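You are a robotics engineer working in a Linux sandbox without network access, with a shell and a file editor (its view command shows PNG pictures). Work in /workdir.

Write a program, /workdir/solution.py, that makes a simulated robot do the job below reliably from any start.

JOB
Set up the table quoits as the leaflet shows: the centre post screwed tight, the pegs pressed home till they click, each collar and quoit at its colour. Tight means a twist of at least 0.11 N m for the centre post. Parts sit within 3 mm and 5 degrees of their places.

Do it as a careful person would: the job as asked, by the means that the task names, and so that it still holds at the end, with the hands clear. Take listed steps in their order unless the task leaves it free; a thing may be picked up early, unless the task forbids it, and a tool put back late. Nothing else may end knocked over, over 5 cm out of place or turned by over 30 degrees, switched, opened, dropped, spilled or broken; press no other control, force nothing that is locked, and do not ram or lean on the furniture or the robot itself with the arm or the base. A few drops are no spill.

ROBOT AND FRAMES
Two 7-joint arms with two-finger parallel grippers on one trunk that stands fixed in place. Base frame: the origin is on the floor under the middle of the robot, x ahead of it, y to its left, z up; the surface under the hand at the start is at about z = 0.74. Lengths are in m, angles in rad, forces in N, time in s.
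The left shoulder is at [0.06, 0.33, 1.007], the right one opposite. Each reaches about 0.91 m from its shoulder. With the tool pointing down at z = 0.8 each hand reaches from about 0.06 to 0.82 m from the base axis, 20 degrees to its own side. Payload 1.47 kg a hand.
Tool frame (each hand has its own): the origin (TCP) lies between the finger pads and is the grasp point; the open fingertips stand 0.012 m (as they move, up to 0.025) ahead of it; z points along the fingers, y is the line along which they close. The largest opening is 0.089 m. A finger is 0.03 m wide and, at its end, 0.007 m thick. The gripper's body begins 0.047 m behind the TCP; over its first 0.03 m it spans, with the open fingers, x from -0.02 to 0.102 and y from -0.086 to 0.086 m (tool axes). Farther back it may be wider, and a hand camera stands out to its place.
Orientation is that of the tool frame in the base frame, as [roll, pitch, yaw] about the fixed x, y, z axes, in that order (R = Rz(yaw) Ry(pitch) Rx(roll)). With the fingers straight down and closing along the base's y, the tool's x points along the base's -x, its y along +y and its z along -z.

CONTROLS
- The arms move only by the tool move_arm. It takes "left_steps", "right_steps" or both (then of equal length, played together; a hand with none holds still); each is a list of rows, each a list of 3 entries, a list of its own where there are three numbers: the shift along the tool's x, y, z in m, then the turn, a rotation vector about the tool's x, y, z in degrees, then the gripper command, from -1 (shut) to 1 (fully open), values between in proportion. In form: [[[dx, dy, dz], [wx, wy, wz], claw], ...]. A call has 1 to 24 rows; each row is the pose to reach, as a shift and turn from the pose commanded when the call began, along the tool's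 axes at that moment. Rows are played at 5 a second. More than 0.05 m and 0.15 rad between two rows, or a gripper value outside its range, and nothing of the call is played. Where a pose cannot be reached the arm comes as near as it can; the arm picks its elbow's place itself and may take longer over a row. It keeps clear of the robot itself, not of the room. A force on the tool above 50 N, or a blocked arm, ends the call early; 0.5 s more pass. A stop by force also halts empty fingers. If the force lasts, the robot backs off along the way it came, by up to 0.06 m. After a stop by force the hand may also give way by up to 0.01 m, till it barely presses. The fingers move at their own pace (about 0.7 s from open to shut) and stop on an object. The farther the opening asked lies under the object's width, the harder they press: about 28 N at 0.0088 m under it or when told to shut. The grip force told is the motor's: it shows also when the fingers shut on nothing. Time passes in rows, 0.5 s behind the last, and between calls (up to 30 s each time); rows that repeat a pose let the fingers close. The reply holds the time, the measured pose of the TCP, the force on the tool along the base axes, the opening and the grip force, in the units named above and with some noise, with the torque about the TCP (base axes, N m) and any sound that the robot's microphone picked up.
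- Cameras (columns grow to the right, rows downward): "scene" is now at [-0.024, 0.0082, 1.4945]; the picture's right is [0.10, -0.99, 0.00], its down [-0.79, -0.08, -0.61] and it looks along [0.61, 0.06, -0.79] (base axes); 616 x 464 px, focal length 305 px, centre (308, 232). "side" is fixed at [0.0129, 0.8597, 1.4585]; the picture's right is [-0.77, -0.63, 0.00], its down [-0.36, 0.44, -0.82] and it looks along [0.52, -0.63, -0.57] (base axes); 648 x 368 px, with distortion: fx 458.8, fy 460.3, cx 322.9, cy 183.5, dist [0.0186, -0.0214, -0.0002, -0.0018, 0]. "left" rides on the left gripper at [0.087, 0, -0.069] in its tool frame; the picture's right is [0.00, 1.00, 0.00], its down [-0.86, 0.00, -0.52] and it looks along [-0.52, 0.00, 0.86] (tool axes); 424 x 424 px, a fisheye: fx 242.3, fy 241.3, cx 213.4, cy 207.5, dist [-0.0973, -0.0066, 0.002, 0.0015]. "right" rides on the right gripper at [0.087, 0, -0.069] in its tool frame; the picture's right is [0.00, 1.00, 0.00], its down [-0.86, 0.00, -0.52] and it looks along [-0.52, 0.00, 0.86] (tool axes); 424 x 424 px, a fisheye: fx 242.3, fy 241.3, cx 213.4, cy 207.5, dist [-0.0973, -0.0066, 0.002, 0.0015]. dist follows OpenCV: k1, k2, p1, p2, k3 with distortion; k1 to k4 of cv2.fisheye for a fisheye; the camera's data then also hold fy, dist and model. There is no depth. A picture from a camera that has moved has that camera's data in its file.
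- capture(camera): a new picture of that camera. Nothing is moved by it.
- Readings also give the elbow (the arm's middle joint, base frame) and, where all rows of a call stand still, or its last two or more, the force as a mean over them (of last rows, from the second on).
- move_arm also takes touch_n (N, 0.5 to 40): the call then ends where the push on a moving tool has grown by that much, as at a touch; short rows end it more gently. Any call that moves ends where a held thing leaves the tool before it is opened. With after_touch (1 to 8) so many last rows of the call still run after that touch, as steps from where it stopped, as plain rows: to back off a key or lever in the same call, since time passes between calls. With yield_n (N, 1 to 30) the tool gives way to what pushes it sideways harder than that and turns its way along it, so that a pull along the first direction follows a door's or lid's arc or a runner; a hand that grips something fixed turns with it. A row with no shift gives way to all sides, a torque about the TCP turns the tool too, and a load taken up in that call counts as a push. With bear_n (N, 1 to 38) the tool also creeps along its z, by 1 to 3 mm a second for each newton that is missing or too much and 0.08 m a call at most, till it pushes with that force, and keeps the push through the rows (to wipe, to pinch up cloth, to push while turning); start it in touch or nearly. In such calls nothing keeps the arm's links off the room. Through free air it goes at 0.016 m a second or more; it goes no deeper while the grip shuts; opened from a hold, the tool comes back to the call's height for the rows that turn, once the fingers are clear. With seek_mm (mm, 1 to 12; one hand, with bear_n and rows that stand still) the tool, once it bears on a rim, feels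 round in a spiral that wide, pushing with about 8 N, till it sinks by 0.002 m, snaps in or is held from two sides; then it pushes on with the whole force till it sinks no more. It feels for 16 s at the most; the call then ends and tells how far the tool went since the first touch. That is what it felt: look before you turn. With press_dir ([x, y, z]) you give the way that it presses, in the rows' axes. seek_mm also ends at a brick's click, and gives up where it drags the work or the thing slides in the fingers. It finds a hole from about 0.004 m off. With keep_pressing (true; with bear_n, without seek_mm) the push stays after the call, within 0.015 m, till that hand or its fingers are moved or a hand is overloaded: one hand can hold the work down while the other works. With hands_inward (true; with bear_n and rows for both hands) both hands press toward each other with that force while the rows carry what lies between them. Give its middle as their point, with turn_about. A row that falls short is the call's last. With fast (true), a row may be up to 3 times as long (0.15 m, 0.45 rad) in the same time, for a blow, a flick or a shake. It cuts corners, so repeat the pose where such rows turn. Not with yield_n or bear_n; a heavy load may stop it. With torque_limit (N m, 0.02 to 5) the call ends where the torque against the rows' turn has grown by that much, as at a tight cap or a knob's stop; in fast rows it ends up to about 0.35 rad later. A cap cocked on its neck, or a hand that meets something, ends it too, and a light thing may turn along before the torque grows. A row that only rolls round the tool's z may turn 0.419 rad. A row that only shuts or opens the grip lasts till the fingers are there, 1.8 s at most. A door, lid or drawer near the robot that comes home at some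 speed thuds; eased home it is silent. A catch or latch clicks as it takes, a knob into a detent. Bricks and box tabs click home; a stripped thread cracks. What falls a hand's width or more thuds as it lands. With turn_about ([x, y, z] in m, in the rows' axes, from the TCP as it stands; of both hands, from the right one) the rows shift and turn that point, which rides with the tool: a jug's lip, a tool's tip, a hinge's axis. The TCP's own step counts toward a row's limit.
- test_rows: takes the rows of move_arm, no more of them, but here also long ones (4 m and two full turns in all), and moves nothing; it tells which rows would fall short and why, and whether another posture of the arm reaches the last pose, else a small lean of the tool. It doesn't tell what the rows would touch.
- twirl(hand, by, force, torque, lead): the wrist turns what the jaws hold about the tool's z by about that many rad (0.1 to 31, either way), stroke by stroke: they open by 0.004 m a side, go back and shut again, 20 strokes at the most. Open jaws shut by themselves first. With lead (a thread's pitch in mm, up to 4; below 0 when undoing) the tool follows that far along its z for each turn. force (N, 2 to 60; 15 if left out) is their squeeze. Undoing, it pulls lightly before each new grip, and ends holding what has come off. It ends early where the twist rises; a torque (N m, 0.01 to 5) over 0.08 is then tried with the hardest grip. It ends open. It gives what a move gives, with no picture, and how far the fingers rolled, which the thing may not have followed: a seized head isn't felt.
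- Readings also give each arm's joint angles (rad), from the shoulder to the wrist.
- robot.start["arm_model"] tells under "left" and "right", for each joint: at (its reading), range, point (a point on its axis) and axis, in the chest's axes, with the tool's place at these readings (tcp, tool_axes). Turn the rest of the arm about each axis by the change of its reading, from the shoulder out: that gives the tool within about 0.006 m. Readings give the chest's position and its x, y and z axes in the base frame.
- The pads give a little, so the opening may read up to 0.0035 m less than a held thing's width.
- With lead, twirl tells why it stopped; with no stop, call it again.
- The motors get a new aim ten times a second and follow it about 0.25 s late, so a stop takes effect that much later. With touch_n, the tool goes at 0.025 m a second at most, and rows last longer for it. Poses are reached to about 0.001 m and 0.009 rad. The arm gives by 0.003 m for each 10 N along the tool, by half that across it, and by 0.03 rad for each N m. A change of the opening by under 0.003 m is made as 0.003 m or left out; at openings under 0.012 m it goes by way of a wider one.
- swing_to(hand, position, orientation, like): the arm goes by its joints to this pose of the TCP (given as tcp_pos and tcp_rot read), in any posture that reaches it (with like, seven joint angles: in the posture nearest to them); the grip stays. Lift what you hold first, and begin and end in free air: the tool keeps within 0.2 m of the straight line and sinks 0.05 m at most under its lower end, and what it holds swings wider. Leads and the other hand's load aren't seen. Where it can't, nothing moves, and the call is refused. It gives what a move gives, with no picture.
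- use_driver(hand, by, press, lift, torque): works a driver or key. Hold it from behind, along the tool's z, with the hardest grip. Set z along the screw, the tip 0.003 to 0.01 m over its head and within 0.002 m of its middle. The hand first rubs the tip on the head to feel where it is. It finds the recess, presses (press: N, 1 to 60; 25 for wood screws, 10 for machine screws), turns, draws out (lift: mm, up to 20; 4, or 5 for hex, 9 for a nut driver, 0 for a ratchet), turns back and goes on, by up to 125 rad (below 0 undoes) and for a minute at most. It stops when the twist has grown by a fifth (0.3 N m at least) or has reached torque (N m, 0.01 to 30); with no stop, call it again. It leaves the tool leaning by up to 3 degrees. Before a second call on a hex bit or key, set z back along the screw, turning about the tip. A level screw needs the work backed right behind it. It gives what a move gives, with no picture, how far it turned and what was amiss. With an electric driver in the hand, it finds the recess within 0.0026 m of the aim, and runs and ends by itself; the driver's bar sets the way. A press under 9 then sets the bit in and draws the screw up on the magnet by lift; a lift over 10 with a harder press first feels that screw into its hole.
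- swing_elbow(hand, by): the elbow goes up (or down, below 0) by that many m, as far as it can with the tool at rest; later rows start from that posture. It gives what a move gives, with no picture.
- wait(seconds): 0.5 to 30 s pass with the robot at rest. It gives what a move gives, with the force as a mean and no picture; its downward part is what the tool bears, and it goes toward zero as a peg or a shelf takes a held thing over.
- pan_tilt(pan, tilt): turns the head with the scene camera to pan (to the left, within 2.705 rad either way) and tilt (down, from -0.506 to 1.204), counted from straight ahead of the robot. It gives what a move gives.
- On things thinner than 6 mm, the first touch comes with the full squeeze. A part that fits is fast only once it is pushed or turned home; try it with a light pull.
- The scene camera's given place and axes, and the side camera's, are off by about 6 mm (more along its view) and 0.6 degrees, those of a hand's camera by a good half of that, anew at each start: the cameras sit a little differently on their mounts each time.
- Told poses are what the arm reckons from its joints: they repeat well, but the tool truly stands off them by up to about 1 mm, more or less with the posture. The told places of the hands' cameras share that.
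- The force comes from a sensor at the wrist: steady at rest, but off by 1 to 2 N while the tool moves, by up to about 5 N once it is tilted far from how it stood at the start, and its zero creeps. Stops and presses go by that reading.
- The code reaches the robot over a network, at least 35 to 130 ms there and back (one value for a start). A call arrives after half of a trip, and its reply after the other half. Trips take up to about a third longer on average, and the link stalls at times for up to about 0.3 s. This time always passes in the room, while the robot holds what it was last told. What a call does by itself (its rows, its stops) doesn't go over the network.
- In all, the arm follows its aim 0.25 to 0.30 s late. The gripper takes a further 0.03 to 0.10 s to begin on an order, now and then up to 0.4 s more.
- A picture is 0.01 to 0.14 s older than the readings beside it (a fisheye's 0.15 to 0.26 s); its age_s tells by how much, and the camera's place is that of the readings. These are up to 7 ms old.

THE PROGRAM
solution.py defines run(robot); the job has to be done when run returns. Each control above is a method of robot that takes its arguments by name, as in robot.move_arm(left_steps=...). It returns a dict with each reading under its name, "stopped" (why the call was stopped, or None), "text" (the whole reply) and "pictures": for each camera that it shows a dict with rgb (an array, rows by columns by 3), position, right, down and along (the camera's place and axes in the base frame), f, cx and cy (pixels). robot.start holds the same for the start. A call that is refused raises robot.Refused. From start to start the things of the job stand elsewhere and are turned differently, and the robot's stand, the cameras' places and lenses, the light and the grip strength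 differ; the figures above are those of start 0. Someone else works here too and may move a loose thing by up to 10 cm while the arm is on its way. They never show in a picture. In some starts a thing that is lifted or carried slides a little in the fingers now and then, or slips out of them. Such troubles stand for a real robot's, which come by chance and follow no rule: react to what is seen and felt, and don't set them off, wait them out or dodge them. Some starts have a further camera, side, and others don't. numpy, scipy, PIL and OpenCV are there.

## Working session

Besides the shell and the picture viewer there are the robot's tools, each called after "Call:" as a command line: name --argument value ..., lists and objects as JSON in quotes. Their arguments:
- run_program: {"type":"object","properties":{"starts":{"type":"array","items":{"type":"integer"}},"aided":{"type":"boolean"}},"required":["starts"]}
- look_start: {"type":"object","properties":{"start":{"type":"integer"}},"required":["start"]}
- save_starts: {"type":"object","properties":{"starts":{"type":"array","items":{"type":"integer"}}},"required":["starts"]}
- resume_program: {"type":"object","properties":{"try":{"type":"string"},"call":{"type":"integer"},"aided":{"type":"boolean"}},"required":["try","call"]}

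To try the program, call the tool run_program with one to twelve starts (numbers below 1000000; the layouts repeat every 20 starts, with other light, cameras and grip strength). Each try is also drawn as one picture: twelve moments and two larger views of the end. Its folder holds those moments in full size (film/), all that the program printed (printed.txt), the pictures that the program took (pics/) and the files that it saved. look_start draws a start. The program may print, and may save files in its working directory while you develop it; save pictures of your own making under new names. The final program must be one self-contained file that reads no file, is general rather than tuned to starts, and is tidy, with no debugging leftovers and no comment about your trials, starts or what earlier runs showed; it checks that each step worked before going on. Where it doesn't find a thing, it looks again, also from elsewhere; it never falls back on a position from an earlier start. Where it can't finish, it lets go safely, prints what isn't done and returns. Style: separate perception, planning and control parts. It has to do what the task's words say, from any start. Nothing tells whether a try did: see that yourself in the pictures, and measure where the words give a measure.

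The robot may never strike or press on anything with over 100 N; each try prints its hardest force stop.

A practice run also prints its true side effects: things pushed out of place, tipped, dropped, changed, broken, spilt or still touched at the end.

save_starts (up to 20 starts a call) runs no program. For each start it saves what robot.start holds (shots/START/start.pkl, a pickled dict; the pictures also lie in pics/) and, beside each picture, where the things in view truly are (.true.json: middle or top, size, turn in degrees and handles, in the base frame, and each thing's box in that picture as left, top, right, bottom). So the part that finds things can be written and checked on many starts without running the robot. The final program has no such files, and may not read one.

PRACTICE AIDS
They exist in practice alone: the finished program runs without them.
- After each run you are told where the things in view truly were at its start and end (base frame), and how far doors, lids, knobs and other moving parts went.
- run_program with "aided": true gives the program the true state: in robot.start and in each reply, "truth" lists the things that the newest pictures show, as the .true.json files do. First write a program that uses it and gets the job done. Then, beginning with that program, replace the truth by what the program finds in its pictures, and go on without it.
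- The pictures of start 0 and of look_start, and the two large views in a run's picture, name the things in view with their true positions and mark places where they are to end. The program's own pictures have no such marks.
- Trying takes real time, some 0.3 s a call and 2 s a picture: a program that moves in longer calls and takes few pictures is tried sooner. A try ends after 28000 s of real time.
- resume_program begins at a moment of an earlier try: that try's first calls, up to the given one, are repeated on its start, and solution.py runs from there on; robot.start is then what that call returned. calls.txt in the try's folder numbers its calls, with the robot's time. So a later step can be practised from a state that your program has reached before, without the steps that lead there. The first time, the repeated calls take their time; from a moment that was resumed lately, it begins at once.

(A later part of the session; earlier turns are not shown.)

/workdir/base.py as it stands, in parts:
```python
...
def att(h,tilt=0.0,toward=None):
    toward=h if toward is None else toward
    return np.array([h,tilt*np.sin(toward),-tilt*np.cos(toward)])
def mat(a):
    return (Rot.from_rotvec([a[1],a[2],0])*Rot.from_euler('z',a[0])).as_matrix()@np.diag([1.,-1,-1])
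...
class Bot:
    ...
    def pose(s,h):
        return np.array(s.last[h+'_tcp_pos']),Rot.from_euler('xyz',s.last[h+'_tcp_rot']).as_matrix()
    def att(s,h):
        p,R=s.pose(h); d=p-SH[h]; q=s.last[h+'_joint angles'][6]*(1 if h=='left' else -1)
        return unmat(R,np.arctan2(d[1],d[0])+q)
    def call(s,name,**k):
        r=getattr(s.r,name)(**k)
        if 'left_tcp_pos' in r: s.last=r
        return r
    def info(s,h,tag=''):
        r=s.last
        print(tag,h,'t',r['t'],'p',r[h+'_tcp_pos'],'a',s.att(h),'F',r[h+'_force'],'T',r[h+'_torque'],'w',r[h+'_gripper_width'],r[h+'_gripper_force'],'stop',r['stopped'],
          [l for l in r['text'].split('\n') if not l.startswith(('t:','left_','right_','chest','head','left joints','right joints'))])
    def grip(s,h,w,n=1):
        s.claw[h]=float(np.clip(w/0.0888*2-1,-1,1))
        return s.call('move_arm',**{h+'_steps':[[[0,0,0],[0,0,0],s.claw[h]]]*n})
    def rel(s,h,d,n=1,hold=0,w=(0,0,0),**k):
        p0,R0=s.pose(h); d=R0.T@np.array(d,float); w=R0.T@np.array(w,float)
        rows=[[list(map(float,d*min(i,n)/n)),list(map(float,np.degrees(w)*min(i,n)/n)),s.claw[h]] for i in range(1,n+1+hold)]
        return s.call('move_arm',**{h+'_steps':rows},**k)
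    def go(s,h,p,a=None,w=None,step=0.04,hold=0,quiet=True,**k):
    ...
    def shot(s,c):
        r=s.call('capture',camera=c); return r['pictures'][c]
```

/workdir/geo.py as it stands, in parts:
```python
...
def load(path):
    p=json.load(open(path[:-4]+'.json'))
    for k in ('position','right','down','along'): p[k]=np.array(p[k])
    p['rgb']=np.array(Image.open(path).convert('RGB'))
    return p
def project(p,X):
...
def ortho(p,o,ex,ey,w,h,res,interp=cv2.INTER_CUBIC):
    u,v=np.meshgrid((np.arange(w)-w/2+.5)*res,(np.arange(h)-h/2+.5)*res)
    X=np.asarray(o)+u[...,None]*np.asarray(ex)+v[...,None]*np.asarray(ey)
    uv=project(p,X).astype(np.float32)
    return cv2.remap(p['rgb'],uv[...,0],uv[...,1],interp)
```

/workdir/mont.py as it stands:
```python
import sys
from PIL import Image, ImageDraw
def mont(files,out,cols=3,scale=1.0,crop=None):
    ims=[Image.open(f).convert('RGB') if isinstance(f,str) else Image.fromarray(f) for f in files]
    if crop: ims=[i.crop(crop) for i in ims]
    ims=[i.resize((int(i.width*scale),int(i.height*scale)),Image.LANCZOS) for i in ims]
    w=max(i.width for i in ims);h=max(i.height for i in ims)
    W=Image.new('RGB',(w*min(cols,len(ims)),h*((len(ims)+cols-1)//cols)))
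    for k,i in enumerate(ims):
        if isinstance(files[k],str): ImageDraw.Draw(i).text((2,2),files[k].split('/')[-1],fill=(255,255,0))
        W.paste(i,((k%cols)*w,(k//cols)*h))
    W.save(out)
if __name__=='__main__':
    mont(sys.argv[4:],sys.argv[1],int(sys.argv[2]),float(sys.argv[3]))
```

View /workdir/pics/m.png

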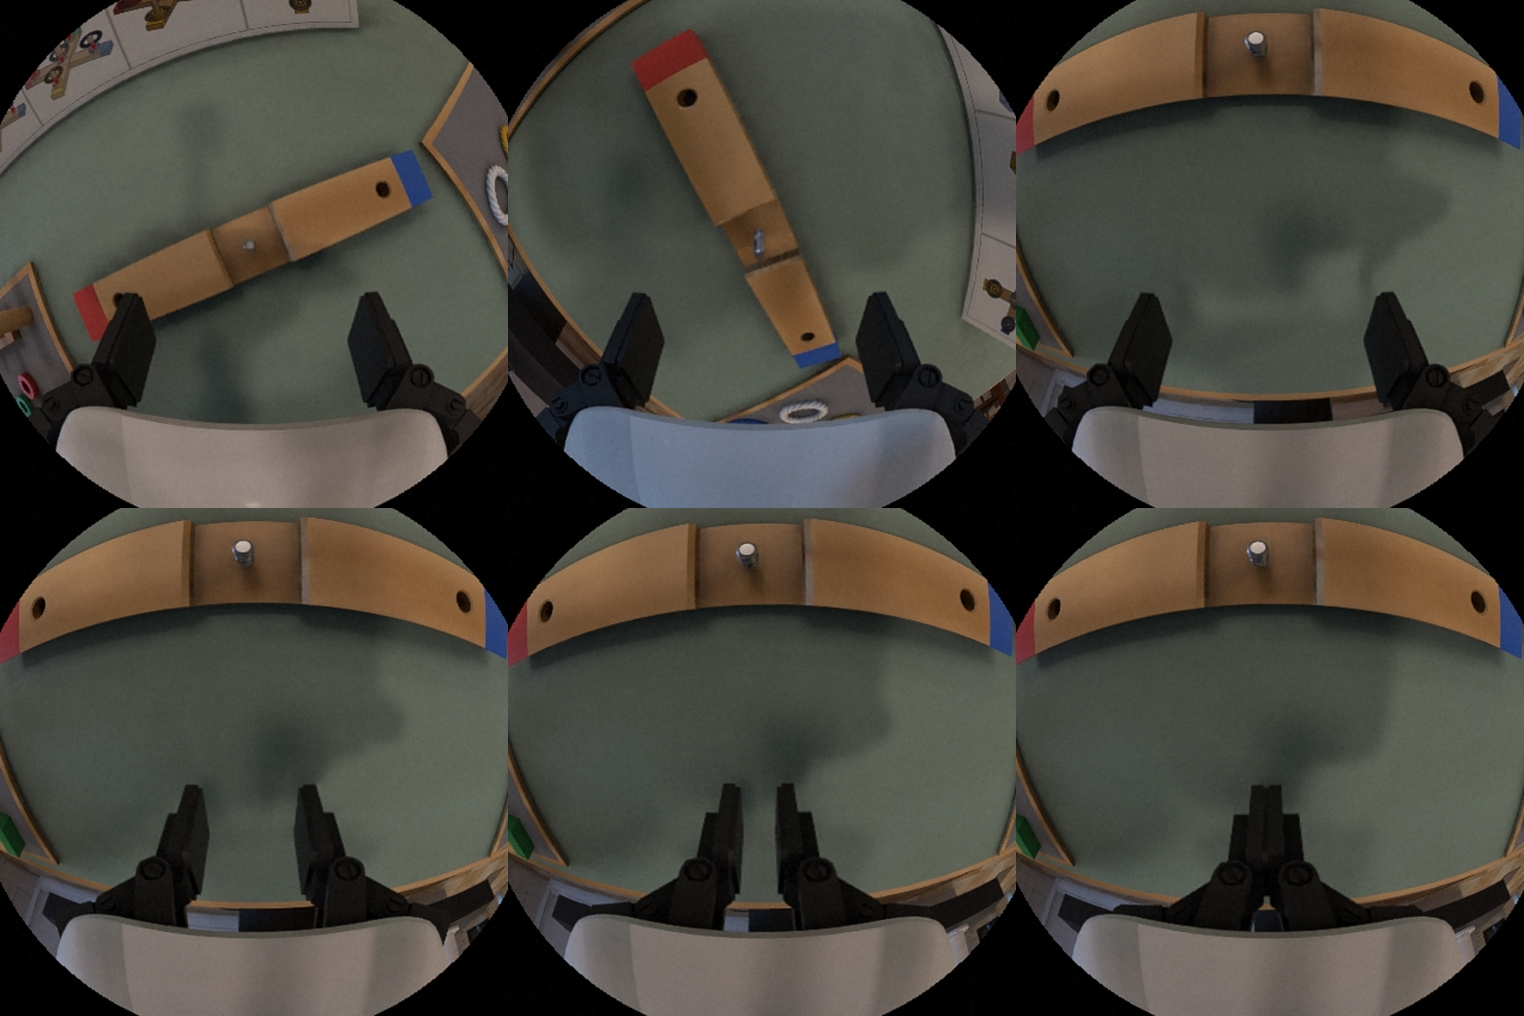

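```bash
cd /workdir; cat > cal0.py <<'E'
import pickle, numpy as np, cv2
from geo import *
from scipy.optimize import least_squares
from scipy.spatial.transform import Rotation as Rot
from scipy.ndimage import map_coordinates
np.set_printoptions(precision=4,suppress=True,linewidth=200)
L=pickle.load(open('runs/004_start0/log.pkl','rb'))
def fix(p,m):
    B=np.stack([p['right'],p['down'],p['along']],1); q=dict(p)
    U,_,Vt=np.linalg.svd(B);B=U@Vt
    q['position']=p['position']+B@m[:3]; B=B@Rot.from_rotvec(m[3:]).as_matrix()
    q['right'],q['down'],q['along']=B.T; return q
def blob(p,X,res=0.0002,n=130):
    o=ortho(p,X,[1,0,0],[0,1,0],n,n,res).astype(float)[...,0]
    bg=np.percentile(o,60); m=(o<0.5*bg+0.5*o.min()).astype(np.uint8)
    k,lab,st,ce=cv2.connectedComponentsWithStats(m)
    best=None
    for i in range(1,k):
        d=2*np.sqrt(st[i,4]/np.pi)*res
        if 0.006<d<0.013 and st[i,0]>0 and st[i,1]>0 and st[i,0]+st[i,2]<n and st[i,1]+st[i,3]<n: best=(np.array(X)+np.r_[(ce[i]-n/2+.5)*res,0],d)
    return best
if __name__=='__main__':
  for h,idx in (('left',range(0,8)),('right',range(14,22))):
    obs=[]
    for i in idx:
        p=L[i][2]
        for j,y in enumerate((0.146,-0.046)):
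            b=blob(p,[0.605,y,0.76])
            if b: obs.append((i,j,project(p,b[0]))); print(i,j,b)
    def f(x):
        return np.concatenate([project(fix(L[i][2],x[:6]),[x[6+2*j],x[7+2*j],0.76])-uv for i,j,uv in obs]+[x[:3]/0.003*.5,x[3:6]/0.006*.5])
    r=least_squares(f,np.r_[np.zeros(6),0.605,0.146,0.605,-0.046]); print(h,r.x,np.linalg.norm(r.x[6:8]-r.x[8:]),r.fun.round(1))
    np.save(f'cal_{h}0.npy',r.x[:6])
E
python3 cal0.py
```

```text
2 0 (array([0.6055, 0.1406, 0.76  ]), np.float64(0.009803270925390673))
3 0 (array([0.6044, 0.142 , 0.76  ]), np.float64(0.009690931266894095))
5 1 (array([ 0.6099, -0.0381,  0.76  ]), np.float64(0.00987315651374595))
6 1 (array([ 0.607 , -0.0412,  0.76  ]), np.float64(0.009929736670440512))
7 1 (array([ 0.6037, -0.0393,  0.76  ]), np.float64(0.009932300837473684))
left [ 0.0016  0.0045  0.0001  0.0085  0.0036  0.0011  0.6044  0.1384  0.6068 -0.0373] 0.17572433797873815 [-0.6 -1.1 -0.2  1.   0.6 -1.2  0.4  1.1 -0.1  0.1  0.3  0.7  0.   0.7  0.3  0.1]
16 0 (array([0.609 , 0.1381, 0.76  ]), np.float64(0.009753792020676439))
16 1 (array([ 0.6094, -0.0417,  0.76  ]), np.float64(0.010122762397699846))
17 0 (array([0.6074, 0.1417, 0.76  ]), np.float64(0.009950231504774462))
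17 1 (array([ 0.6082, -0.0385,  0.76  ]), np.float64(0.009735499561403385))
19 1 (array([ 0.6048, -0.0431,  0.76  ]), np.float64(0.010041940646260806))
20 0 (array([0.6021, 0.1387, 0.76  ]), np.float64(0.009883467907171132))
20 1 (array([ 0.6033, -0.0415,  0.76  ]), np.float64(0.010127792342058793))
21 0 (array([0.6023, 0.1418, 0.76  ]), np.float64(0.009883467907171132))
21 1 (array([ 0.6033, -0.0381,  0.76  ]), np.float64(0.009978343168998035))
right [-0.0023  0.001  -0.      0.0064 -0.0057 -0.0009  0.6052  0.1397  0.606  -0.0399] 0.17966013898839833 [-0.9 -0.8 -0.4 -0.6  0.2  1.   0.9  0.6  0.   0.2  0.1 -0.  -0.2  0.1  0.1  0.2  0.1 -0.7 -0.4  0.2 -0.   0.5 -0.5 -0.1]
```

```bash
cd /workdir; cat > v.py <<'E'
from cal0 import *
from mont import mont
m=np.load('cal_right0.npy')
def grid(o,res,step=0.01):
    o=np.clip((o/255.)**0.7*255,0,255).astype(np.uint8).copy();h,w=o.shape[:2]
    for k in range(-20,21):
        x=int(round(w/2+k*step/res-.5)); y=int(round(h/2+k*step/res-.5))
        cv2.line(o,(x,0),(x,8),(255,0,255)); cv2.line(o,(0,y),(8,y),(255,0,255))
    return o
ims=[grid(ortho(fix(L[i][2],m),[0.605,0.05,z],[0,-1,0],[-1,0,0],1400,300,0.0002),0.0002) for i,z in ((15,0.76),(20,0.76),(22,0.76))]
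mont(ims,'pics/m.png',1,1)
E
python3 v.py
```

```text
(no output)
```

View /workdir/pics/m.png

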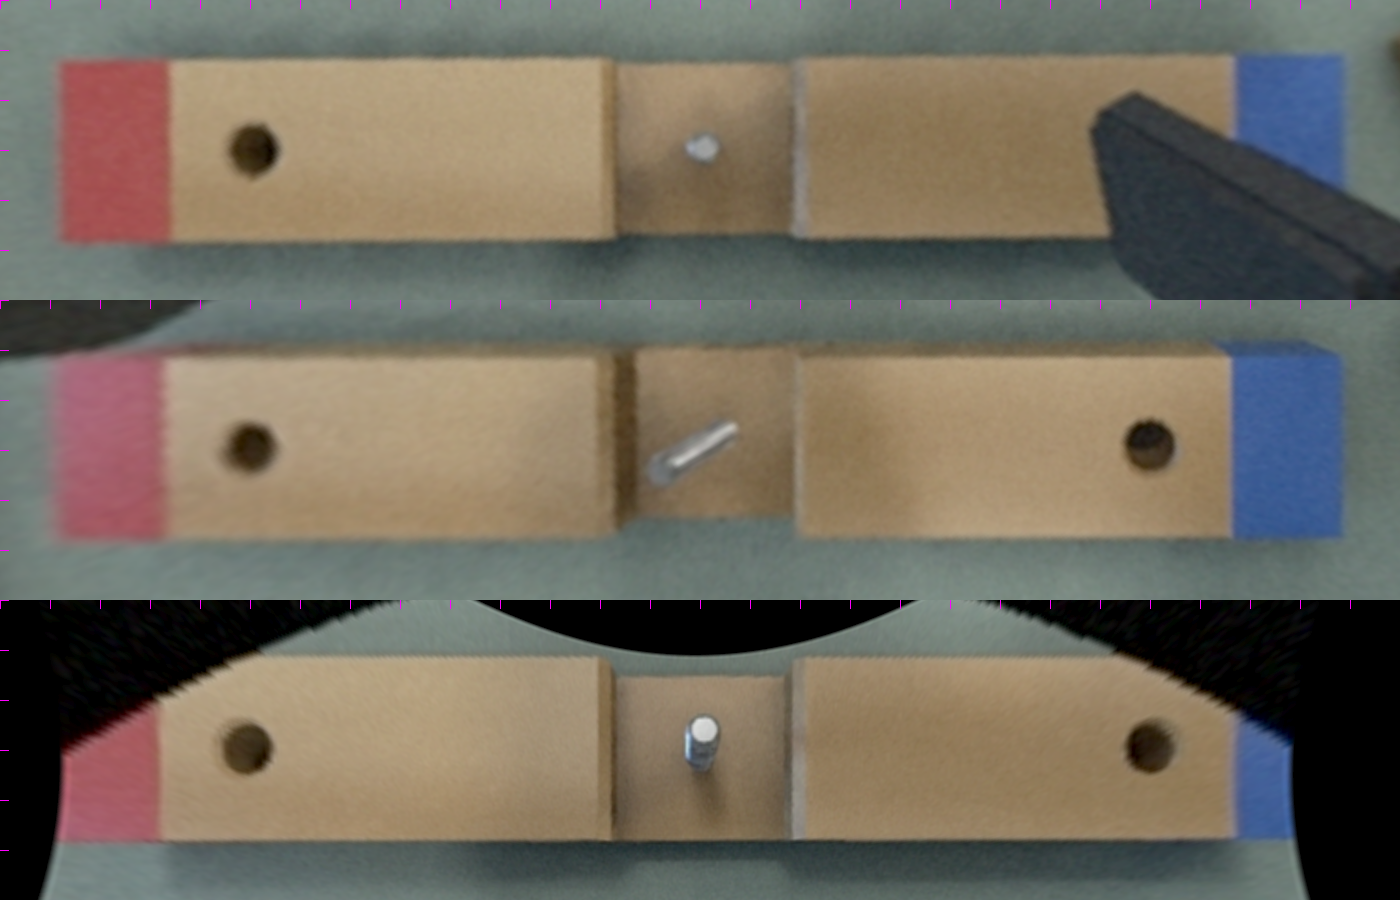

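```bash
cd /workdir; python3 - <<'E'
s=open('base.py').read()
s=s.replace("""'stop',r['stopped'],
          [l for""","""
          [l[:230] for""")
s+='''    def truth(s,name=None,cam='scene'):
        r=s.call('capture',camera=cam); t=r['truth']; t=t['things'] if isinstance(t,dict) else t
        return [x for x in t if name is None or name in x['name']]
def tip(w): return 0.0247-0.055+np.sqrt(0.055**2-(w/2-0.0095)**2)
def brief(ts): return [(t['name'],t['centre'],t['yaw'],t['tilt']) for t in ts]
'''
open('base.py','w').write(s)
E
cat base.py > solution.py; cat >> solution.py <<'E'
def run(robot):
    b=Bot(robot); h='left'
    b.go('right',[0.40,-0.3,1.0],att(0))
    y=np.radians(-94); u=np.array([np.cos(y),np.sin(y),0]); g=np.array([0.455,0.388,0])-0.04*u
    b.go(h,g+[0,0,0.9],att(y),w=0.06); b.go(h,g+[0,0,0.80],hold=1); b.shot(h)
    b.go(h,g+[0,0,0.752+tip(0.036)],att(y)); b.grip(h,0); b.info(h,'grip'); b.shot(h)
    b.go(h,g+[0,0,0.88],att(y)); b.info(h,'lift'); print(brief(b.truth('upper',h)))
    b.go(h,[0.565,0.05,0.88],att(0)); b.go(h,[0.565,0.05,0.80],att(0),hold=1); print(brief(b.truth('bar',h)))
    b.rel(h,[0,0,-0.04],n=20,touch_n=4); b.info(h,'touch'); print(brief(b.truth('bar',h)))
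    b.rel(h,[0,0,0],n=6,bear_n=12,seek_mm=4); b.info(h,'seek'); print(brief(b.truth('bar',h)))
    b.grip(h,0.05); b.rel(h,[0,0,0.08],n=2); print(brief(b.truth('bar',h)))
    b.go(h,[0.627,0.259,0.9],att(0),w=0.04); b.go(h,[0.627,0.259,0.86],att(0),hold=1);b.shot(h)
    b.go(h,[0.627,0.259,0.825],att(0)); b.grip(h,0); b.info(h,'grip'); b.shot(h)
    b.go(h,[0.627,0.259,0.87],att(0)); b.shot(h)
    c=np.array(b.truth('lower',h)[0]['centre']); 
    b.go(h,[c[0],c[1],0.87],att(0)); b.go(h,[c[0],c[1],0.857],att(0),hold=1); print(brief(b.truth('post',h)))
    b.rel(h,[0,0,-0.03],n=20,touch_n=3); b.info(h,'touch'); print(brief(b.truth('post',h)))
    b.rel(h,[0,0,0],n=6,bear_n=8,seek_mm=4); b.info(h,'seek'); print(brief(b.truth('post',h)))
E
```

```text
(no output)
```

Call:
run_program --starts '[0]' --aided true

```text
start 0: the program ran to its end; ended at 61 s after 36 calls; force stops 0; side effects: quoit post is still touched; picture: runs/005_start0/film.png
truly, at the start (base frame, m): lower cross bar middle [0.605, 0.05, 0.757], turned -90.0 degrees; upper cross bar middle [0.455, 0.388, 0.758], turned -94.0 degrees; red collar middle [0.564, 0.319, 0.754], turned -171.0 degrees; red quoit middle [0.658, -0.381, 0.753], turned -100.0 degrees; blue collar middle [0.607, 0.594, 0.746], turned -118.0 degrees; blue quoit middle [0.475, -0.209, 0.753], turned -51.0 degrees; yellow collar middle [0.543, 0.254, 0.754], turned -88.0 degrees; yellow quoit middle [0.592, -0.266, 0.753], turned -66.0 degrees; green collar middle [0.54, 0.362, 0.754], turned -88.0 degrees; green quoit middle [0.43, -0.323, 0.751], turned -94.0 degrees; white collar middle [0.538, 0.416, 0.754], turned -88.0 degrees; white quoit middle [0.557, -0.188, 0.753], turned -66.0 degrees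; centre post middle [0.627, 0.259, 0.79], turned -88.0 degrees; peg middle [0.622, 0.464, 0.788], turned -88.0 degrees; peg middle [0.623, 0.414, 0.788], turned -88.0 degrees; peg middle [0.625, 0.364, 0.788], turned -88.0 degrees
truly, at the end (base frame, m): lower cross bar middle [0.603, 0.044, 0.757], turned -91.0 degrees; upper cross bar middle [0.603, 0.045, 0.75], turned -1.0 degrees; red collar middle [0.564, 0.319, 0.754], turned -171.0 degrees; red quoit middle [0.658, -0.381, 0.753], turned -100.0 degrees; blue collar middle [0.607, 0.594, 0.746], turned -118.0 degrees; blue quoit middle [0.475, -0.209, 0.753], turned -51.0 degrees; yellow collar middle [0.542, 0.254, 0.754], turned -89.0 degrees; yellow quoit middle [0.592, -0.266, 0.753], turned -66.0 degrees; green collar middle [0.539, 0.362, 0.754], turned -89.0 degrees; green quoit middle [0.43, -0.323, 0.751], turned -94.0 degrees; white collar middle [0.538, 0.416, 0.754], turned -89.0 degrees; white quoit middle [0.557, -0.188, 0.753], turned -66.0 degrees; centre post middle [0.603, 0.044, 0.806], turned -88.0 degrees; peg middle [0.622, 0.464, 0.788], turned -89.0 degrees; peg middle [0.623, 0.414, 0.788], turned -89.0 degrees; peg middle [0.624, 0.364, 0.788], turned -89.0 degrees
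grip left t 13.7 p [0.458, 0.4274, 0.7755] a [-1.641  -0.0047  0.0039] F [0.0, 0.1, -0.1] T [0.03, 0.0, 0.0] w 0.0359 27.9 []
lift left t 15.0 p [0.4573, 0.428, 0.8798] a [-1.642  -0.0021 -0.0014] F [-0.3, 0.0, -1.4] T [0.05, -0.04, -0.01] w 0.0359 27.4 []
[('upper cross bar', [0.455, 0.388, 0.863], -94.0, 0)]
[('lower cross bar', [0.605, 0.05, 0.757], -90.0, 0), ('upper cross bar', [0.604, 0.049, 0.783], 0.0, 0)]
touch left t 23.8 p [0.5652, 0.05, 0.7675] a [ 0.005  -0.0016 -0.002 ] F [-0.5, 0.2, 0.1] T [-0.03, -0.12, 0.01] w 0.0359 28.0 ["stopped in row 19 (left hand): the force on the tool changed by as much as was asked; the commanded pose now lies on the row's line, as far along as the tool got"]
[('lower cross bar', [0.604, 0.049, 0.757], -90.0, 0), ('upper cross bar', [0.605, 0.049, 0.75], 0.0, 0)]
seek left t 41.1 p [0.5646, 0.0491, 0.7643] a [-0.016  -0.0056  0.0001] F [-4.6, -3.4, 8.7] T [0.17, 0.11, 0.13] w 0.0359 27.8 ['the left tool went since the first touch: [-0.0007, -0.001, -0.0031]']
[('lower cross bar', [0.604, 0.047, 0.757], -90.0, 0), ('upper cross bar', [0.604, 0.047, 0.75], -1.0, 0)]
[('lower cross bar', [0.604, 0.047, 0.757], -90.0, 0), ('upper cross bar', [0.604, 0.048, 0.75], -1.0, 0)]
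grip left t 50.0 p [0.6271, 0.2587, 0.8251] a [ 0.002  -0.0006  0.002 ] F [0.5, 0.3, 0.4] T [0.03, 0.04, 0.0] w 0.0181 28.0 []
[('centre post', [0.604, 0.046, 0.822], -88.0, 1)]
touch left t 57.8 p [0.6043, 0.0465, 0.8496] a [0.002  0.0006 0.    ] F [-0.1, 0.2, 0.1] T [0.02, 0.01, 0.01] w 0.0181 28.2 ["stopped in row 8 (left hand): the force on the tool changed by as much as was asked; the commanded pose now lies on the row's line, as far along as the tool got"]
[('centre post', [0.604, 0.046, 0.815], -88.0, 1)]
seek left t 61.1 p [0.6028, 0.0453, 0.8407] a [ 0.002  -0.0016 -0.    ] F [0.1, 0.0, 0.2] T [0.04, -0.02, 0.01] w 0.0181 27.8 ['the left tool went since the first touch: [-0.0022, -0.0012, -0.0089]', 'stopped in row 6 (left hand): it sank and bears again, or is held from two sides; the commanded pose is now the measured one']
[('centre post', [0.603, 0.044, 0.806], -88.0, 0)]
```

```bash
cd /workdir; cat base.py > solution.py; cat >> solution.py <<'E'
def run(robot):
    b=Bot(robot); h='left'
    b.call('wait',seconds=0.5); b.claw[h]=-1
    for i in range(4):
        r=b.call('twirl',hand=h,by=10,force=20,torque=0.18,lead=1.0); b.info(h,'tw'); print(brief(b.truth('post',h)),brief(b.truth('lower',h)))
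E
```

```text
(no output)
```

Call:
resume_program --try "runs/005_start0" --call 36 --aided true

```text
start 0: the program ran to its end; ended at 213 s after 13 calls; force stops 0; side effects: none; picture: runs/006_start0/film.png
truly, at the start (base frame, m): lower cross bar middle [0.605, 0.05, 0.757], turned -90.0 degrees; upper cross bar middle [0.455, 0.388, 0.758], turned -94.0 degrees; red collar middle [0.564, 0.319, 0.754], turned -171.0 degrees; red quoit middle [0.658, -0.381, 0.753], turned -100.0 degrees; blue collar middle [0.607, 0.594, 0.746], turned -118.0 degrees; blue quoit middle [0.475, -0.209, 0.753], turned -51.0 degrees; yellow collar middle [0.543, 0.254, 0.754], turned -88.0 degrees; yellow quoit middle [0.592, -0.266, 0.753], turned -66.0 degrees; green collar middle [0.54, 0.362, 0.754], turned -88.0 degrees; green quoit middle [0.43, -0.323, 0.751], turned -94.0 degrees; white collar middle [0.538, 0.416, 0.754], turned -88.0 degrees; white quoit middle [0.557, -0.188, 0.753], turned -66.0 degrees; centre post middle [0.627, 0.259, 0.79], turned -88.0 degrees; peg middle [0.622, 0.464, 0.788], turned -88.0 degrees; peg middle [0.623, 0.414, 0.788], turned -88.0 degrees; peg middle [0.625, 0.364, 0.788], turned -88.0 degrees
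truly, at the end (base frame, m): lower cross bar middle [0.602, 0.045, 0.757], turned 158.0 degrees; upper cross bar middle [0.602, 0.045, 0.75], turned -111.0 degrees; red collar middle [0.564, 0.319, 0.754], turned -171.0 degrees; red quoit middle [0.658, -0.381, 0.753], turned -100.0 degrees; blue collar middle [0.607, 0.594, 0.746], turned -118.0 degrees; blue quoit middle [0.475, -0.209, 0.753], turned -51.0 degrees; yellow collar middle [0.542, 0.254, 0.754], turned -89.0 degrees; yellow quoit middle [0.592, -0.266, 0.753], turned -66.0 degrees; green collar middle [0.539, 0.362, 0.754], turned -89.0 degrees; green quoit middle [0.43, -0.323, 0.751], turned -94.0 degrees; white collar middle [0.538, 0.416, 0.754], turned -89.0 degrees; white quoit middle [0.557, -0.188, 0.753], turned -66.0 degrees; centre post middle [0.602, 0.045, 0.802], turned 152.0 degrees; peg middle [0.622, 0.464, 0.788], turned -89.0 degrees; peg middle [0.623, 0.414, 0.788], turned -89.0 degrees; peg middle [0.624, 0.364, 0.788], turned -89.0 degrees
tw left t 99.4 p [0.6026, 0.0457, 0.8398] a [-0.581  -0.0066  0.0056] F [0.0, -0.2, 0.3] T [0.03, -0.01, 0.0] w 0.0265 0.1 ['fingers rolled: 10.001', 'strokes: 5']
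[('centre post', [0.603, 0.045, 0.804], 58.0, 0)] [('lower cross bar', [0.603, 0.045, 0.757], -93.0, 0)]
tw left t 137.2 p [0.6029, 0.0468, 0.8383] a [-1.166  -0.0061  0.0143] F [0.1, -0.3, 0.3] T [0.04, 0.02, 0.0] w 0.0275 0.0 ['fingers rolled: 10.001', 'strokes: 5']
[('centre post', [0.602, 0.046, 0.803], -154.0, 0)] [('lower cross bar', [0.602, 0.046, 0.757], -97.0, 0)]
tw left t 175.4 p [0.6035, 0.0477, 0.8381] a [-1.7422 -0.0135  0.0273] F [0.3, -0.2, 0.0] T [0.04, 0.04, 0.0] w 0.0269 0.0 ['fingers rolled: 10.001', 'strokes: 5']
[('centre post', [0.603, 0.047, 0.802], 0.0, 0)] [('lower cross bar', [0.603, 0.047, 0.757], 2.0, 0)]
tw left t 212.6 p [0.6028, 0.0465, 0.8383] a [-2.3151 -0.0134  0.0268] F [0.5, 0.0, -0.1] T [0.01, 0.08, 0.01] w 0.0275 0.0 ['fingers rolled: 10.001', 'strokes: 5']
[('centre post', [0.602, 0.045, 0.802], 152.0, 0)] [('lower cross bar', [0.602, 0.045, 0.757], 158.0, 0)]
```

```bash
cd /workdir; cat base.py > solution.py; cat >> solution.py <<'E'
def run(robot):
    b=Bot(robot); h='left'
    b.call('wait',seconds=0.5); b.claw[h]=-1
    def roll(ang,step=0.4,**k):
        n=int(np.ceil(abs(ang)/step))
        return b.call('move_arm',left_steps=[[[0,0,0],[0,0,float(np.degrees(ang*i/n))],b.claw[h]] for i in range(1,n+1)],**k)
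    def st(): 
        T=b.truth(None,h); print('    ',brief([t for t in T if 'post' in t['name'] or 'lower' in t['name']]))
    b.grip(h,0.03); roll(-2.0); 
    for i in range(4):
        b.grip(h,0); roll(4.8,bear_n=3,torque_limit=0.08); b.info(h,'s'); st()
        b.grip(h,0.03); roll(-4.8)
    b.grip(h,0); roll(4.8,step=0.2,bear_n=15,torque_limit=0.08); b.info(h,'s'); st()
    for i in range(12):
        roll(0.06,step=0.02,bear_n=20); b.info(h,'t'); 
        if i%3==2: st()
E
```

```text
(no output)
```

Call:
resume_program --try "runs/005_start0" --call 36 --aided true

```text
start 0: the program ran to its end; ended at 121 s after 42 calls; force stops 0; side effects: quoit post is still touched; picture: runs/007_start0/film.png
truly, at the start (base frame, m): lower cross bar middle [0.605, 0.05, 0.757], turned -90.0 degrees; upper cross bar middle [0.455, 0.388, 0.758], turned -94.0 degrees; red collar middle [0.564, 0.319, 0.754], turned -171.0 degrees; red quoit middle [0.658, -0.381, 0.753], turned -100.0 degrees; blue collar middle [0.607, 0.594, 0.746], turned -118.0 degrees; blue quoit middle [0.475, -0.209, 0.753], turned -51.0 degrees; yellow collar middle [0.543, 0.254, 0.754], turned -88.0 degrees; yellow quoit middle [0.592, -0.266, 0.753], turned -66.0 degrees; green collar middle [0.54, 0.362, 0.754], turned -88.0 degrees; green quoit middle [0.43, -0.323, 0.751], turned -94.0 degrees; white collar middle [0.538, 0.416, 0.754], turned -88.0 degrees; white quoit middle [0.557, -0.188, 0.753], turned -66.0 degrees; centre post middle [0.627, 0.259, 0.79], turned -88.0 degrees; peg middle [0.622, 0.464, 0.788], turned -88.0 degrees; peg middle [0.623, 0.414, 0.788], turned -88.0 degrees; peg middle [0.625, 0.364, 0.788], turned -88.0 degrees
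truly, at the end (base frame, m): lower cross bar middle [0.606, 0.043, 0.757], turned -91.0 degrees; upper cross bar middle [0.605, 0.043, 0.75], turned -1.0 degrees; red collar middle [0.564, 0.319, 0.754], turned -171.0 degrees; red quoit middle [0.658, -0.381, 0.753], turned -100.0 degrees; blue collar middle [0.607, 0.594, 0.746], turned -118.0 degrees; blue quoit middle [0.475, -0.209, 0.753], turned -51.0 degrees; yellow collar middle [0.542, 0.254, 0.754], turned -89.0 degrees; yellow quoit middle [0.592, -0.266, 0.753], turned -66.0 degrees; green collar middle [0.539, 0.362, 0.754], turned -89.0 degrees; green quoit middle [0.43, -0.323, 0.751], turned -94.0 degrees; white collar middle [0.538, 0.416, 0.754], turned -89.0 degrees; white quoit middle [0.557, -0.188, 0.753], turned -66.0 degrees; centre post middle [0.606, 0.043, 0.802], turned -64.0 degrees; peg middle [0.622, 0.464, 0.788], turned -89.0 degrees; peg middle [0.623, 0.414, 0.788], turned -89.0 degrees; peg middle [0.624, 0.364, 0.788], turned -89.0 degrees
, 0), ('centre post', [0.603, 0.044, 0.804], 166.0, 0)]
s left t 96.0 p [0.6028, 0.0448, 0.8327] a [-2.799   0.0001 -0.0021] F [0.1, 0.3, 2.8] T [0.01, 0.06, 0.01] w 0.0181 27.5 []
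     [('lower cross bar', [0.603, 0.044, 0.757], -91.0, 0), ('centre post', [0.603, 0.044, 0.803], -110.0, 0)]
s left t 106.5 p [0.6052, 0.0445, 0.8305] a [-2.794  -0.0039 -0.0057] F [-3.5, 2.1, 14.2] T [0.24, 0.08, 0.04] w 0.0176 28.3 []
     [('lower cross bar', [0.605, 0.043, 0.757], -91.0, 0), ('centre post', [0.605, 0.043, 0.802], -25.0, 0)]
t left t 107.8 p [0.6055, 0.0444, 0.8305] a [-2.859  -0.0015 -0.0077] F [-6.4, 4.4, 19.7] T [0.25, 0.12, 0.04] w 0.0176 27.7 []
t left t 108.9 p [0.6055, 0.0443, 0.8305] a [-2.916  -0.0019 -0.0076] F [-7.0, 4.9, 21.5] T [0.24, 0.25, 0.07] w 0.0176 27.3 []
t left t 110.1 p [0.6056, 0.0443, 0.8304] a [-2.976  -0.0024 -0.0075] F [-6.4, 4.2, 19.8] T [0.22, 0.17, 0.05] w 0.0176 28.1 []
     [('lower cross bar', [0.605, 0.043, 0.757], -91.0, 0), ('centre post', [0.606, 0.043, 0.802], -35.0, 0)]
t left t 111.3 p [0.6056, 0.0442, 0.8304] a [-3.033  -0.0028 -0.0073] F [-6.4, 4.4, 19.9] T [0.2, 0.16, 0.03] w 0.0176 28.0 []
t left t 112.5 p [0.6057, 0.0442, 0.8303] a [-3.096  -0.0032 -0.0092] F [-6.2, 3.6, 21.0] T [0.19, 0.19, 0.04] w 0.0176 27.8 []
t left t 113.7 p [0.6057, 0.0442, 0.8302] a [-3.1572 -0.0038 -0.0109] F [-5.9, 3.6, 20.9] T [0.18, 0.19, 0.04] w 0.0176 28.3 []
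     [('lower cross bar', [0.606, 0.043, 0.757], -91.0, 0), ('centre post', [0.606, 0.043, 0.802], -45.0, 0)]
t left t 114.9 p [0.6055, 0.0442, 0.8301] a [-3.2152 -0.0026 -0.0138] F [-3.4, 2.8, 18.7] T [0.15, 0.16, 0.04] w 0.0176 28.0 []
t left t 116.1 p [0.6057, 0.0439, 0.83] a [-3.2742 -0.0022 -0.0118] F [-4.2, 3.5, 19.5] T [0.08, 0.17, 0.05] w 0.0176 27.8 []
t left t 117.2 p [0.6059, 0.044, 0.8298] a [-3.3402 -0.0039 -0.0114] F [-3.8, 3.5, 20.0] T [0.17, 0.05, 0.05] w 0.0181 27.6 []
     [('lower cross bar', [0.606, 0.043, 0.757], -91.0, 0), ('centre post', [0.606, 0.043, 0.802], -55.0, 0)]
t left t 118.5 p [0.6058, 0.0439, 0.8297] a [-3.3962 -0.0044 -0.0154] F [-3.8, 2.9, 20.5] T [0.1, 0.18, 0.04] w 0.0181 28.4 []
t left t 119.7 p [0.6059, 0.0441, 0.8296] a [-3.4542 -0.0058 -0.0128] F [-3.1, 1.9, 18.7] T [0.19, 0.15, 0.04] w 0.0181 27.4 []
t left t 120.8 p [0.6059, 0.044, 0.8295] a [-3.5132 -0.0066 -0.0125] F [-3.9, 3.0, 20.0] T [0.17, 0.14, 0.05] w 0.0181 28.0 []
     [('lower cross bar', [0.606, 0.043, 0.757], -91.0, 0), ('centre post', [0.606, 0.043, 0.802], -64.0, 0)]
```

```bash
cd /workdir; cat base.py > solution.py; cat >> solution.py <<'E'
def run(robot):
    b=Bot(robot); h='left'
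    b.call('wait',seconds=0.5); b.claw[h]=-1
    def roll(ang,step=0.4,**k):
        n=int(np.ceil(abs(ang)/step))
        return b.call('move_arm',left_steps=[[[0,0,0],[0,0,float(np.degrees(ang*i/n))],b.claw[h]] for i in range(1,n+1)],**k)
    def st(): 
        T=b.truth(None,h); return [t['yaw'] for t in T if 'post' in t['name'] or 'lower' in t['name']]
    b.grip(h,0.03); roll(-3.5); b.grip(h,0); roll(0.3,step=0.05,bear_n=20)
    for i in range(22):
        r=roll(0.06,step=0.02,bear_n=25); print(r['left_force'],r['left_torque'],round(b.att(h)[0],3),st() if i%2 else '',r['stopped'],[l for l in r['text'].split('\n') if 'sound' in l or 'crack' in l])
E
```

```text
(no output)
```

Call:
resume_program --try "runs/007_start0" --call 78 --aided true

```text
start 0: the program ran to its end; ended at 155 s after 38 calls; force stops 0; side effects: quoit post is still touched; picture: runs/008_start0/film.png
truly, at the start (base frame, m): lower cross bar middle [0.605, 0.05, 0.757], turned -90.0 degrees; upper cross bar middle [0.455, 0.388, 0.758], turned -94.0 degrees; red collar middle [0.564, 0.319, 0.754], turned -171.0 degrees; red quoit middle [0.658, -0.381, 0.753], turned -100.0 degrees; blue collar middle [0.607, 0.594, 0.746], turned -118.0 degrees; blue quoit middle [0.475, -0.209, 0.753], turned -51.0 degrees; yellow collar middle [0.543, 0.254, 0.754], turned -88.0 degrees; yellow quoit middle [0.592, -0.266, 0.753], turned -66.0 degrees; green collar middle [0.54, 0.362, 0.754], turned -88.0 degrees; green quoit middle [0.43, -0.323, 0.751], turned -94.0 degrees; white collar middle [0.538, 0.416, 0.754], turned -88.0 degrees; white quoit middle [0.557, -0.188, 0.753], turned -66.0 degrees; centre post middle [0.627, 0.259, 0.79], turned -88.0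 degrees; peg middle [0.622, 0.464, 0.788], turned -88.0 degrees; peg middle [0.623, 0.414, 0.788], turned -88.0 degrees; peg middle [0.625, 0.364, 0.788], turned -88.0 degrees
truly, at the end (base frame, m): lower cross bar middle [0.609, 0.041, 0.757], turned -93.0 degrees; upper cross bar middle [0.609, 0.042, 0.75], turned -3.0 degrees; red collar middle [0.564, 0.319, 0.754], turned -171.0 degrees; red quoit middle [0.658, -0.381, 0.753], turned -100.0 degrees; blue collar middle [0.607, 0.594, 0.746], turned -118.0 degrees; blue quoit middle [0.475, -0.209, 0.753], turned -51.0 degrees; yellow collar middle [0.542, 0.254, 0.754], turned -89.0 degrees; yellow quoit middle [0.592, -0.266, 0.753], turned -66.0 degrees; green collar middle [0.539, 0.362, 0.754], turned -89.0 degrees; green quoit middle [0.43, -0.323, 0.751], turned -94.0 degrees; white collar middle [0.538, 0.416, 0.754], turned -89.0 degrees; white quoit middle [0.557, -0.188, 0.753], turned -66.0 degrees; centre post middle [0.609, 0.041, 0.802], turned -113.0 degrees; peg middle [0.622, 0.464, 0.788], turned -89.0 degrees; peg middle [0.623, 0.414, 0.788], turned -89.0 degrees; peg middle [0.624, 0.364, 0.788], turned -89.0 degrees
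[-2.7, 2.4, 17.6] [0.12, 0.1, 0.09] -0.374  None []
[-1.2, 1.1, 16.6] [0.06, 0.04, 0.11] -0.434 [-91.0, -82.0] None []
[-2.9, 2.1, 20.7] [0.08, 0.0, 0.12] -0.496  None []
[-5.4, 4.1, 25.6] [0.07, 0.11, 0.15] -0.55 [-91.0, -86.0] None []
[-4.8, 3.4, 24.1] [0.05, 0.03, 0.14] -0.607  None []
[-5.2, 3.6, 25.1] [0.11, 0.12, 0.14] -0.67 [-91.0, -91.0] None []
[-5.3, 4.1, 25.1] [0.01, 0.12, 0.13] -0.733  None []
[-2.4, 2.0, 24.1] [0.04, 0.14, 0.11] -0.793 [-91.0, -92.0] None []
[-3.0, 2.6, 25.8] [-0.03, 0.21, 0.19] -0.848  None []
[-3.3, 2.6, 25.6] [-0.1, 0.16, 0.16] -0.913 [-91.0, -95.0] None []
[-3.5, 3.2, 26.0] [-0.08, 0.16, 0.2] -0.969  None []
[-5.2, 2.8, 26.8] [0.07, 0.18, 0.16] -1.028 [-91.0, -96.0] None []
[-2.1, 1.6, 24.3] [-0.1, 0.32, 0.2] -1.087  None []
[-2.8, 2.9, 25.7] [-0.02, 0.21, 0.19] -1.152 [-91.0, -97.0] None []
[-1.8, 0.9, 25.4] [-0.1, 0.3, 0.11] -1.216  None []
[-8.1, 4.0, 28.3] [-0.08, -0.79, 0.02] -1.272 [-91.0, -98.0] None []
[-8.6, 3.9, 29.5] [-0.09, -0.85, 0.13] -1.332  None []
[4.9, -1.5, 19.8] [-0.23, 0.82, 0.23] -1.389 [-92.0, -104.0] None []
[-3.4, 1.9, 29.5] [0.08, 1.32, -0.07] -1.456  None []
[-3.0, 0.1, 22.9] [-0.17, -1.14, 0.25] -1.511 [-92.0, -109.0] None []
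[-7.5, 1.9, 26.9] [-0.15, -1.28, 0.26] -1.576  None []
[-5.8, 2.0, 29.9] [0.0, 0.75, 0.09] -1.635 [-93.0, -113.0] None []
```

```bash
cd /workdir; tail -3 runs/007_start0/calls.txt
```

```text
76 119.7 s move_arm
77 120.8 s move_arm
78 120.9 s capture
```

```bash
cd /workdir
cat base.py > solution.py; cat >> solution.py <<'E'
def run(robot):
    b=Bot(robot); h='left'
    b.call('wait',seconds=0.5); b.claw[h]=-1
    def st(n=('post','lower')): 
        T=b.truth(None,h); print('   ',brief([t for t in T if any(k in t['name'] for k in n)]))
    b.grip(h,0.03); b.go(h,b.pose(h)[0],att(2.3))
    a=att(0,0.6,np.pi/2); z=mat(a)[:,2]; P=np.array([0.603,0.044-0.112,0.76])-0.024*z
    b.go('right',P+[0,-0.05,0.1],a,w=0); b.go('right',P+[0,0,0.015],a)
    b.rel('right',[0,0,-0.02],n=10,touch_n=3); b.info('right','touch')
    d=mat(a).T@[0,0,-1.]
    b.rel('right',[0,0,0],n=5,bear_n=12,keep_pressing=True,press_dir=list(map(float,d))); b.info('right','bear'); st()
    for i in range(2):
        r=b.call('twirl',hand=h,by=31 if i==0 else 1,force=15,torque=0.2,lead=1.0); b.info(h,'tw'); print(r['right_force']); st()
    b.go('right',P+[0,-0.03,0.05],a); b.go('right',[0.5,-0.3,0.95],att(0))
    b.grip(h,0.04); b.rel(h,[0,0,0.06],n=2); st()
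    g=np.array([0.6255,0.314,0.82])
    b.go(h,g+[0,0,0.07],att(0),w=0.035); b.go(h,g+[0,0,0.04],att(0),hold=1); b.shot(h)
    b.go(h,g,att(0)); b.grip(h,0); b.info(h,'grip'); b.shot(h)
    b.rel(h,[0,0,0.004],n=2); b.info(h,'up')
    b.go(h,g+[0,0,0.04],att(0),step=0.01); b.info(h,'up'); b.shot(h)
    t=b.truth('lower',h)[0]; y=np.radians(t['yaw']); c=np.array(t['centre'])-0.09*np.array([np.cos(y),np.sin(y),0])
    b.go(h,[c[0],c[1],0.86],att(1.57)); b.go(h,[c[0],c[1],0.836],att(1.57),hold=1); b.shot(h)
    b.rel(h,[0,0,-0.03],n=20,touch_n=3); b.info(h,'touch'); b.shot(h)
E
```

```text
(no output)
```

Call:
resume_program --try "runs/005_start0" --call 36 --aided true

```text
start 0: the program ran to its end; ended at 171 s after 33 calls; force stops 0; side effects: quoit peg3 is still touched; picture: runs/009_start0/film.png
truly, at the start (base frame, m): lower cross bar middle [0.605, 0.05, 0.757], turned -90.0 degrees; upper cross bar middle [0.455, 0.388, 0.758], turned -94.0 degrees; red collar middle [0.564, 0.319, 0.754], turned -171.0 degrees; red quoit middle [0.658, -0.381, 0.753], turned -100.0 degrees; blue collar middle [0.607, 0.594, 0.746], turned -118.0 degrees; blue quoit middle [0.475, -0.209, 0.753], turned -51.0 degrees; yellow collar middle [0.543, 0.254, 0.754], turned -88.0 degrees; yellow quoit middle [0.592, -0.266, 0.753], turned -66.0 degrees; green collar middle [0.54, 0.362, 0.754], turned -88.0 degrees; green quoit middle [0.43, -0.323, 0.751], turned -94.0 degrees; white collar middle [0.538, 0.416, 0.754], turned -88.0 degrees; white quoit middle [0.557, -0.188, 0.753], turned -66.0 degrees; centre post middle [0.627, 0.259, 0.79], turned -88.0 degrees; peg middle [0.622, 0.464, 0.788], turned -88.0 degrees; peg middle [0.623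, 0.414, 0.788], turned -88.0 degrees; peg middle [0.625, 0.364, 0.788], turned -88.0 degrees
truly, at the end (base frame, m): lower cross bar middle [0.602, 0.044, 0.757], turned -91.0 degrees; upper cross bar middle [0.603, 0.044, 0.75], turned -1.0 degrees; red collar middle [0.564, 0.319, 0.754], turned -171.0 degrees; red quoit middle [0.658, -0.381, 0.753], turned -100.0 degrees; blue collar middle [0.607, 0.594, 0.746], turned -118.0 degrees; blue quoit middle [0.475, -0.209, 0.753], turned -51.0 degrees; yellow collar middle [0.542, 0.254, 0.754], turned -89.0 degrees; yellow quoit middle [0.592, -0.266, 0.753], turned -66.0 degrees; green collar middle [0.539, 0.362, 0.754], turned -89.0 degrees; green quoit middle [0.43, -0.323, 0.751], turned -94.0 degrees; white collar middle [0.538, 0.416, 0.754], turned -89.0 degrees; white quoit middle [0.557, -0.188, 0.753], turned -66.0 degrees; centre post middle [0.602, 0.044, 0.802], turned 83.0 degrees; peg middle [0.622, 0.464, 0.788], turned -89.0 degrees; peg middle [0.623, 0.414, 0.788], turned -89.0 degrees; peg middle [0.624, 0.364, 0.788], turned -89.0 degrees
touch right t 72.6 p [0.6036, -0.0818, 0.7832] a [ 0.0009  0.6066 -0.0026] F [-1.0, -0.1, -0.4] T [0.05, -0.12, -0.09] w 0.0 22.3 ["stopped in row 7 (right hand): the force on the tool changed by as much as was asked; the commanded pose now lies on the row's line, as far along as the tool got"]
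bear right t 74.2 p [0.6039, -0.0816, 0.783] a [ 0.0019  0.6126 -0.002 ] F [-6.2, -3.3, 13.1] T [0.11, 0.1, -0.03] w 0.0 22.3 []
    [('lower cross bar', [0.603, 0.044, 0.757], -91.0, 0), ('centre post', [0.603, 0.044, 0.806], -88.0, 0)]
tw left t 135.7 p [0.6029, 0.0457, 0.8378] a [-3.117   0.0065  0.0052] F [0.0, 0.0, 0.2] T [-0.01, 0.0, 0.01] w 0.0275 0.0 ['fingers rolled: 21.118', 'strokes: 7']
[-3.2, -1.4, 11.7]
    [('lower cross bar', [0.603, 0.045, 0.757], -90.0, 0), ('centre post', [0.603, 0.045, 0.802], 140.0, 0)]
tw left t 148.1 p [0.6037, 0.0468, 0.8377] a [-3.049   0.0067 -0.0014] F [0.0, -0.3, 0.0] T [0.04, -0.01, 0.0] w 0.0275 0.1 ['fingers rolled: 0.995', 'strokes: 2']
[-3.1, -1.3, 11.6]
    [('lower cross bar', [0.603, 0.045, 0.757], -90.0, 0), ('centre post', [0.603, 0.045, 0.802], 83.0, 0)]
right go [ 0.603  -0.1116  0.8298] err [-1.8     1.0514 -7.8081] [-0.01   0.    -0.002] t 149.3 [0.382, 0.522, -0.188, 1.854, 0.935, 0.874, -0.433]
    [('lower cross bar', [0.602, 0.044, 0.757], -91.0, 0), ('centre post', [0.602, 0.044, 0.802], 83.0, 0)]
grip left t 162.0 p [0.6256, 0.3146, 0.8203] a [0.004  0.0016 0.003 ] F [0.0, 0.2, 0.3] T [-0.01, -0.02, 0.0] w 0.0141 27.8 []
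up left t 163.0 p [0.6257, 0.3145, 0.8246] a [0.004  0.0016 0.003 ] F [0.1, 0.1, -0.1] T [-0.02, 0.01, 0.01] w 0.0141 27.8 []
up left t 164.4 p [0.6253, 0.3138, 0.8602] a [-0.003   0.0016  0.003 ] F [0.2, -0.2, -0.2] T [0.04, 0.01, 0.01] w 0.0141 27.9 []
touch left t 171.2 p [0.6034, 0.134, 0.8263] a [ 1.576   0.     -0.0036] F [0.2, -0.1, 0.2] T [0.03, 0.02, 0.01] w 0.0141 28.2 ["stopped in row 9 (left hand): the force on the tool changed by as much as was asked; the commanded pose now lies on the row's line, as far along as the tool got"]
```

```bash
cd /workdir; P=runs/009_start0/pics; python3 mont.py pics/m.png 3 1.3 $(ls $P/*left.png | tail -6); tail -1 runs/009_start0/calls.txt; grep twirl runs/009_start0/calls.txt
```

```text
69 171.2 s capture
45 135.7 s twirl
47 148.1 s twirl
```

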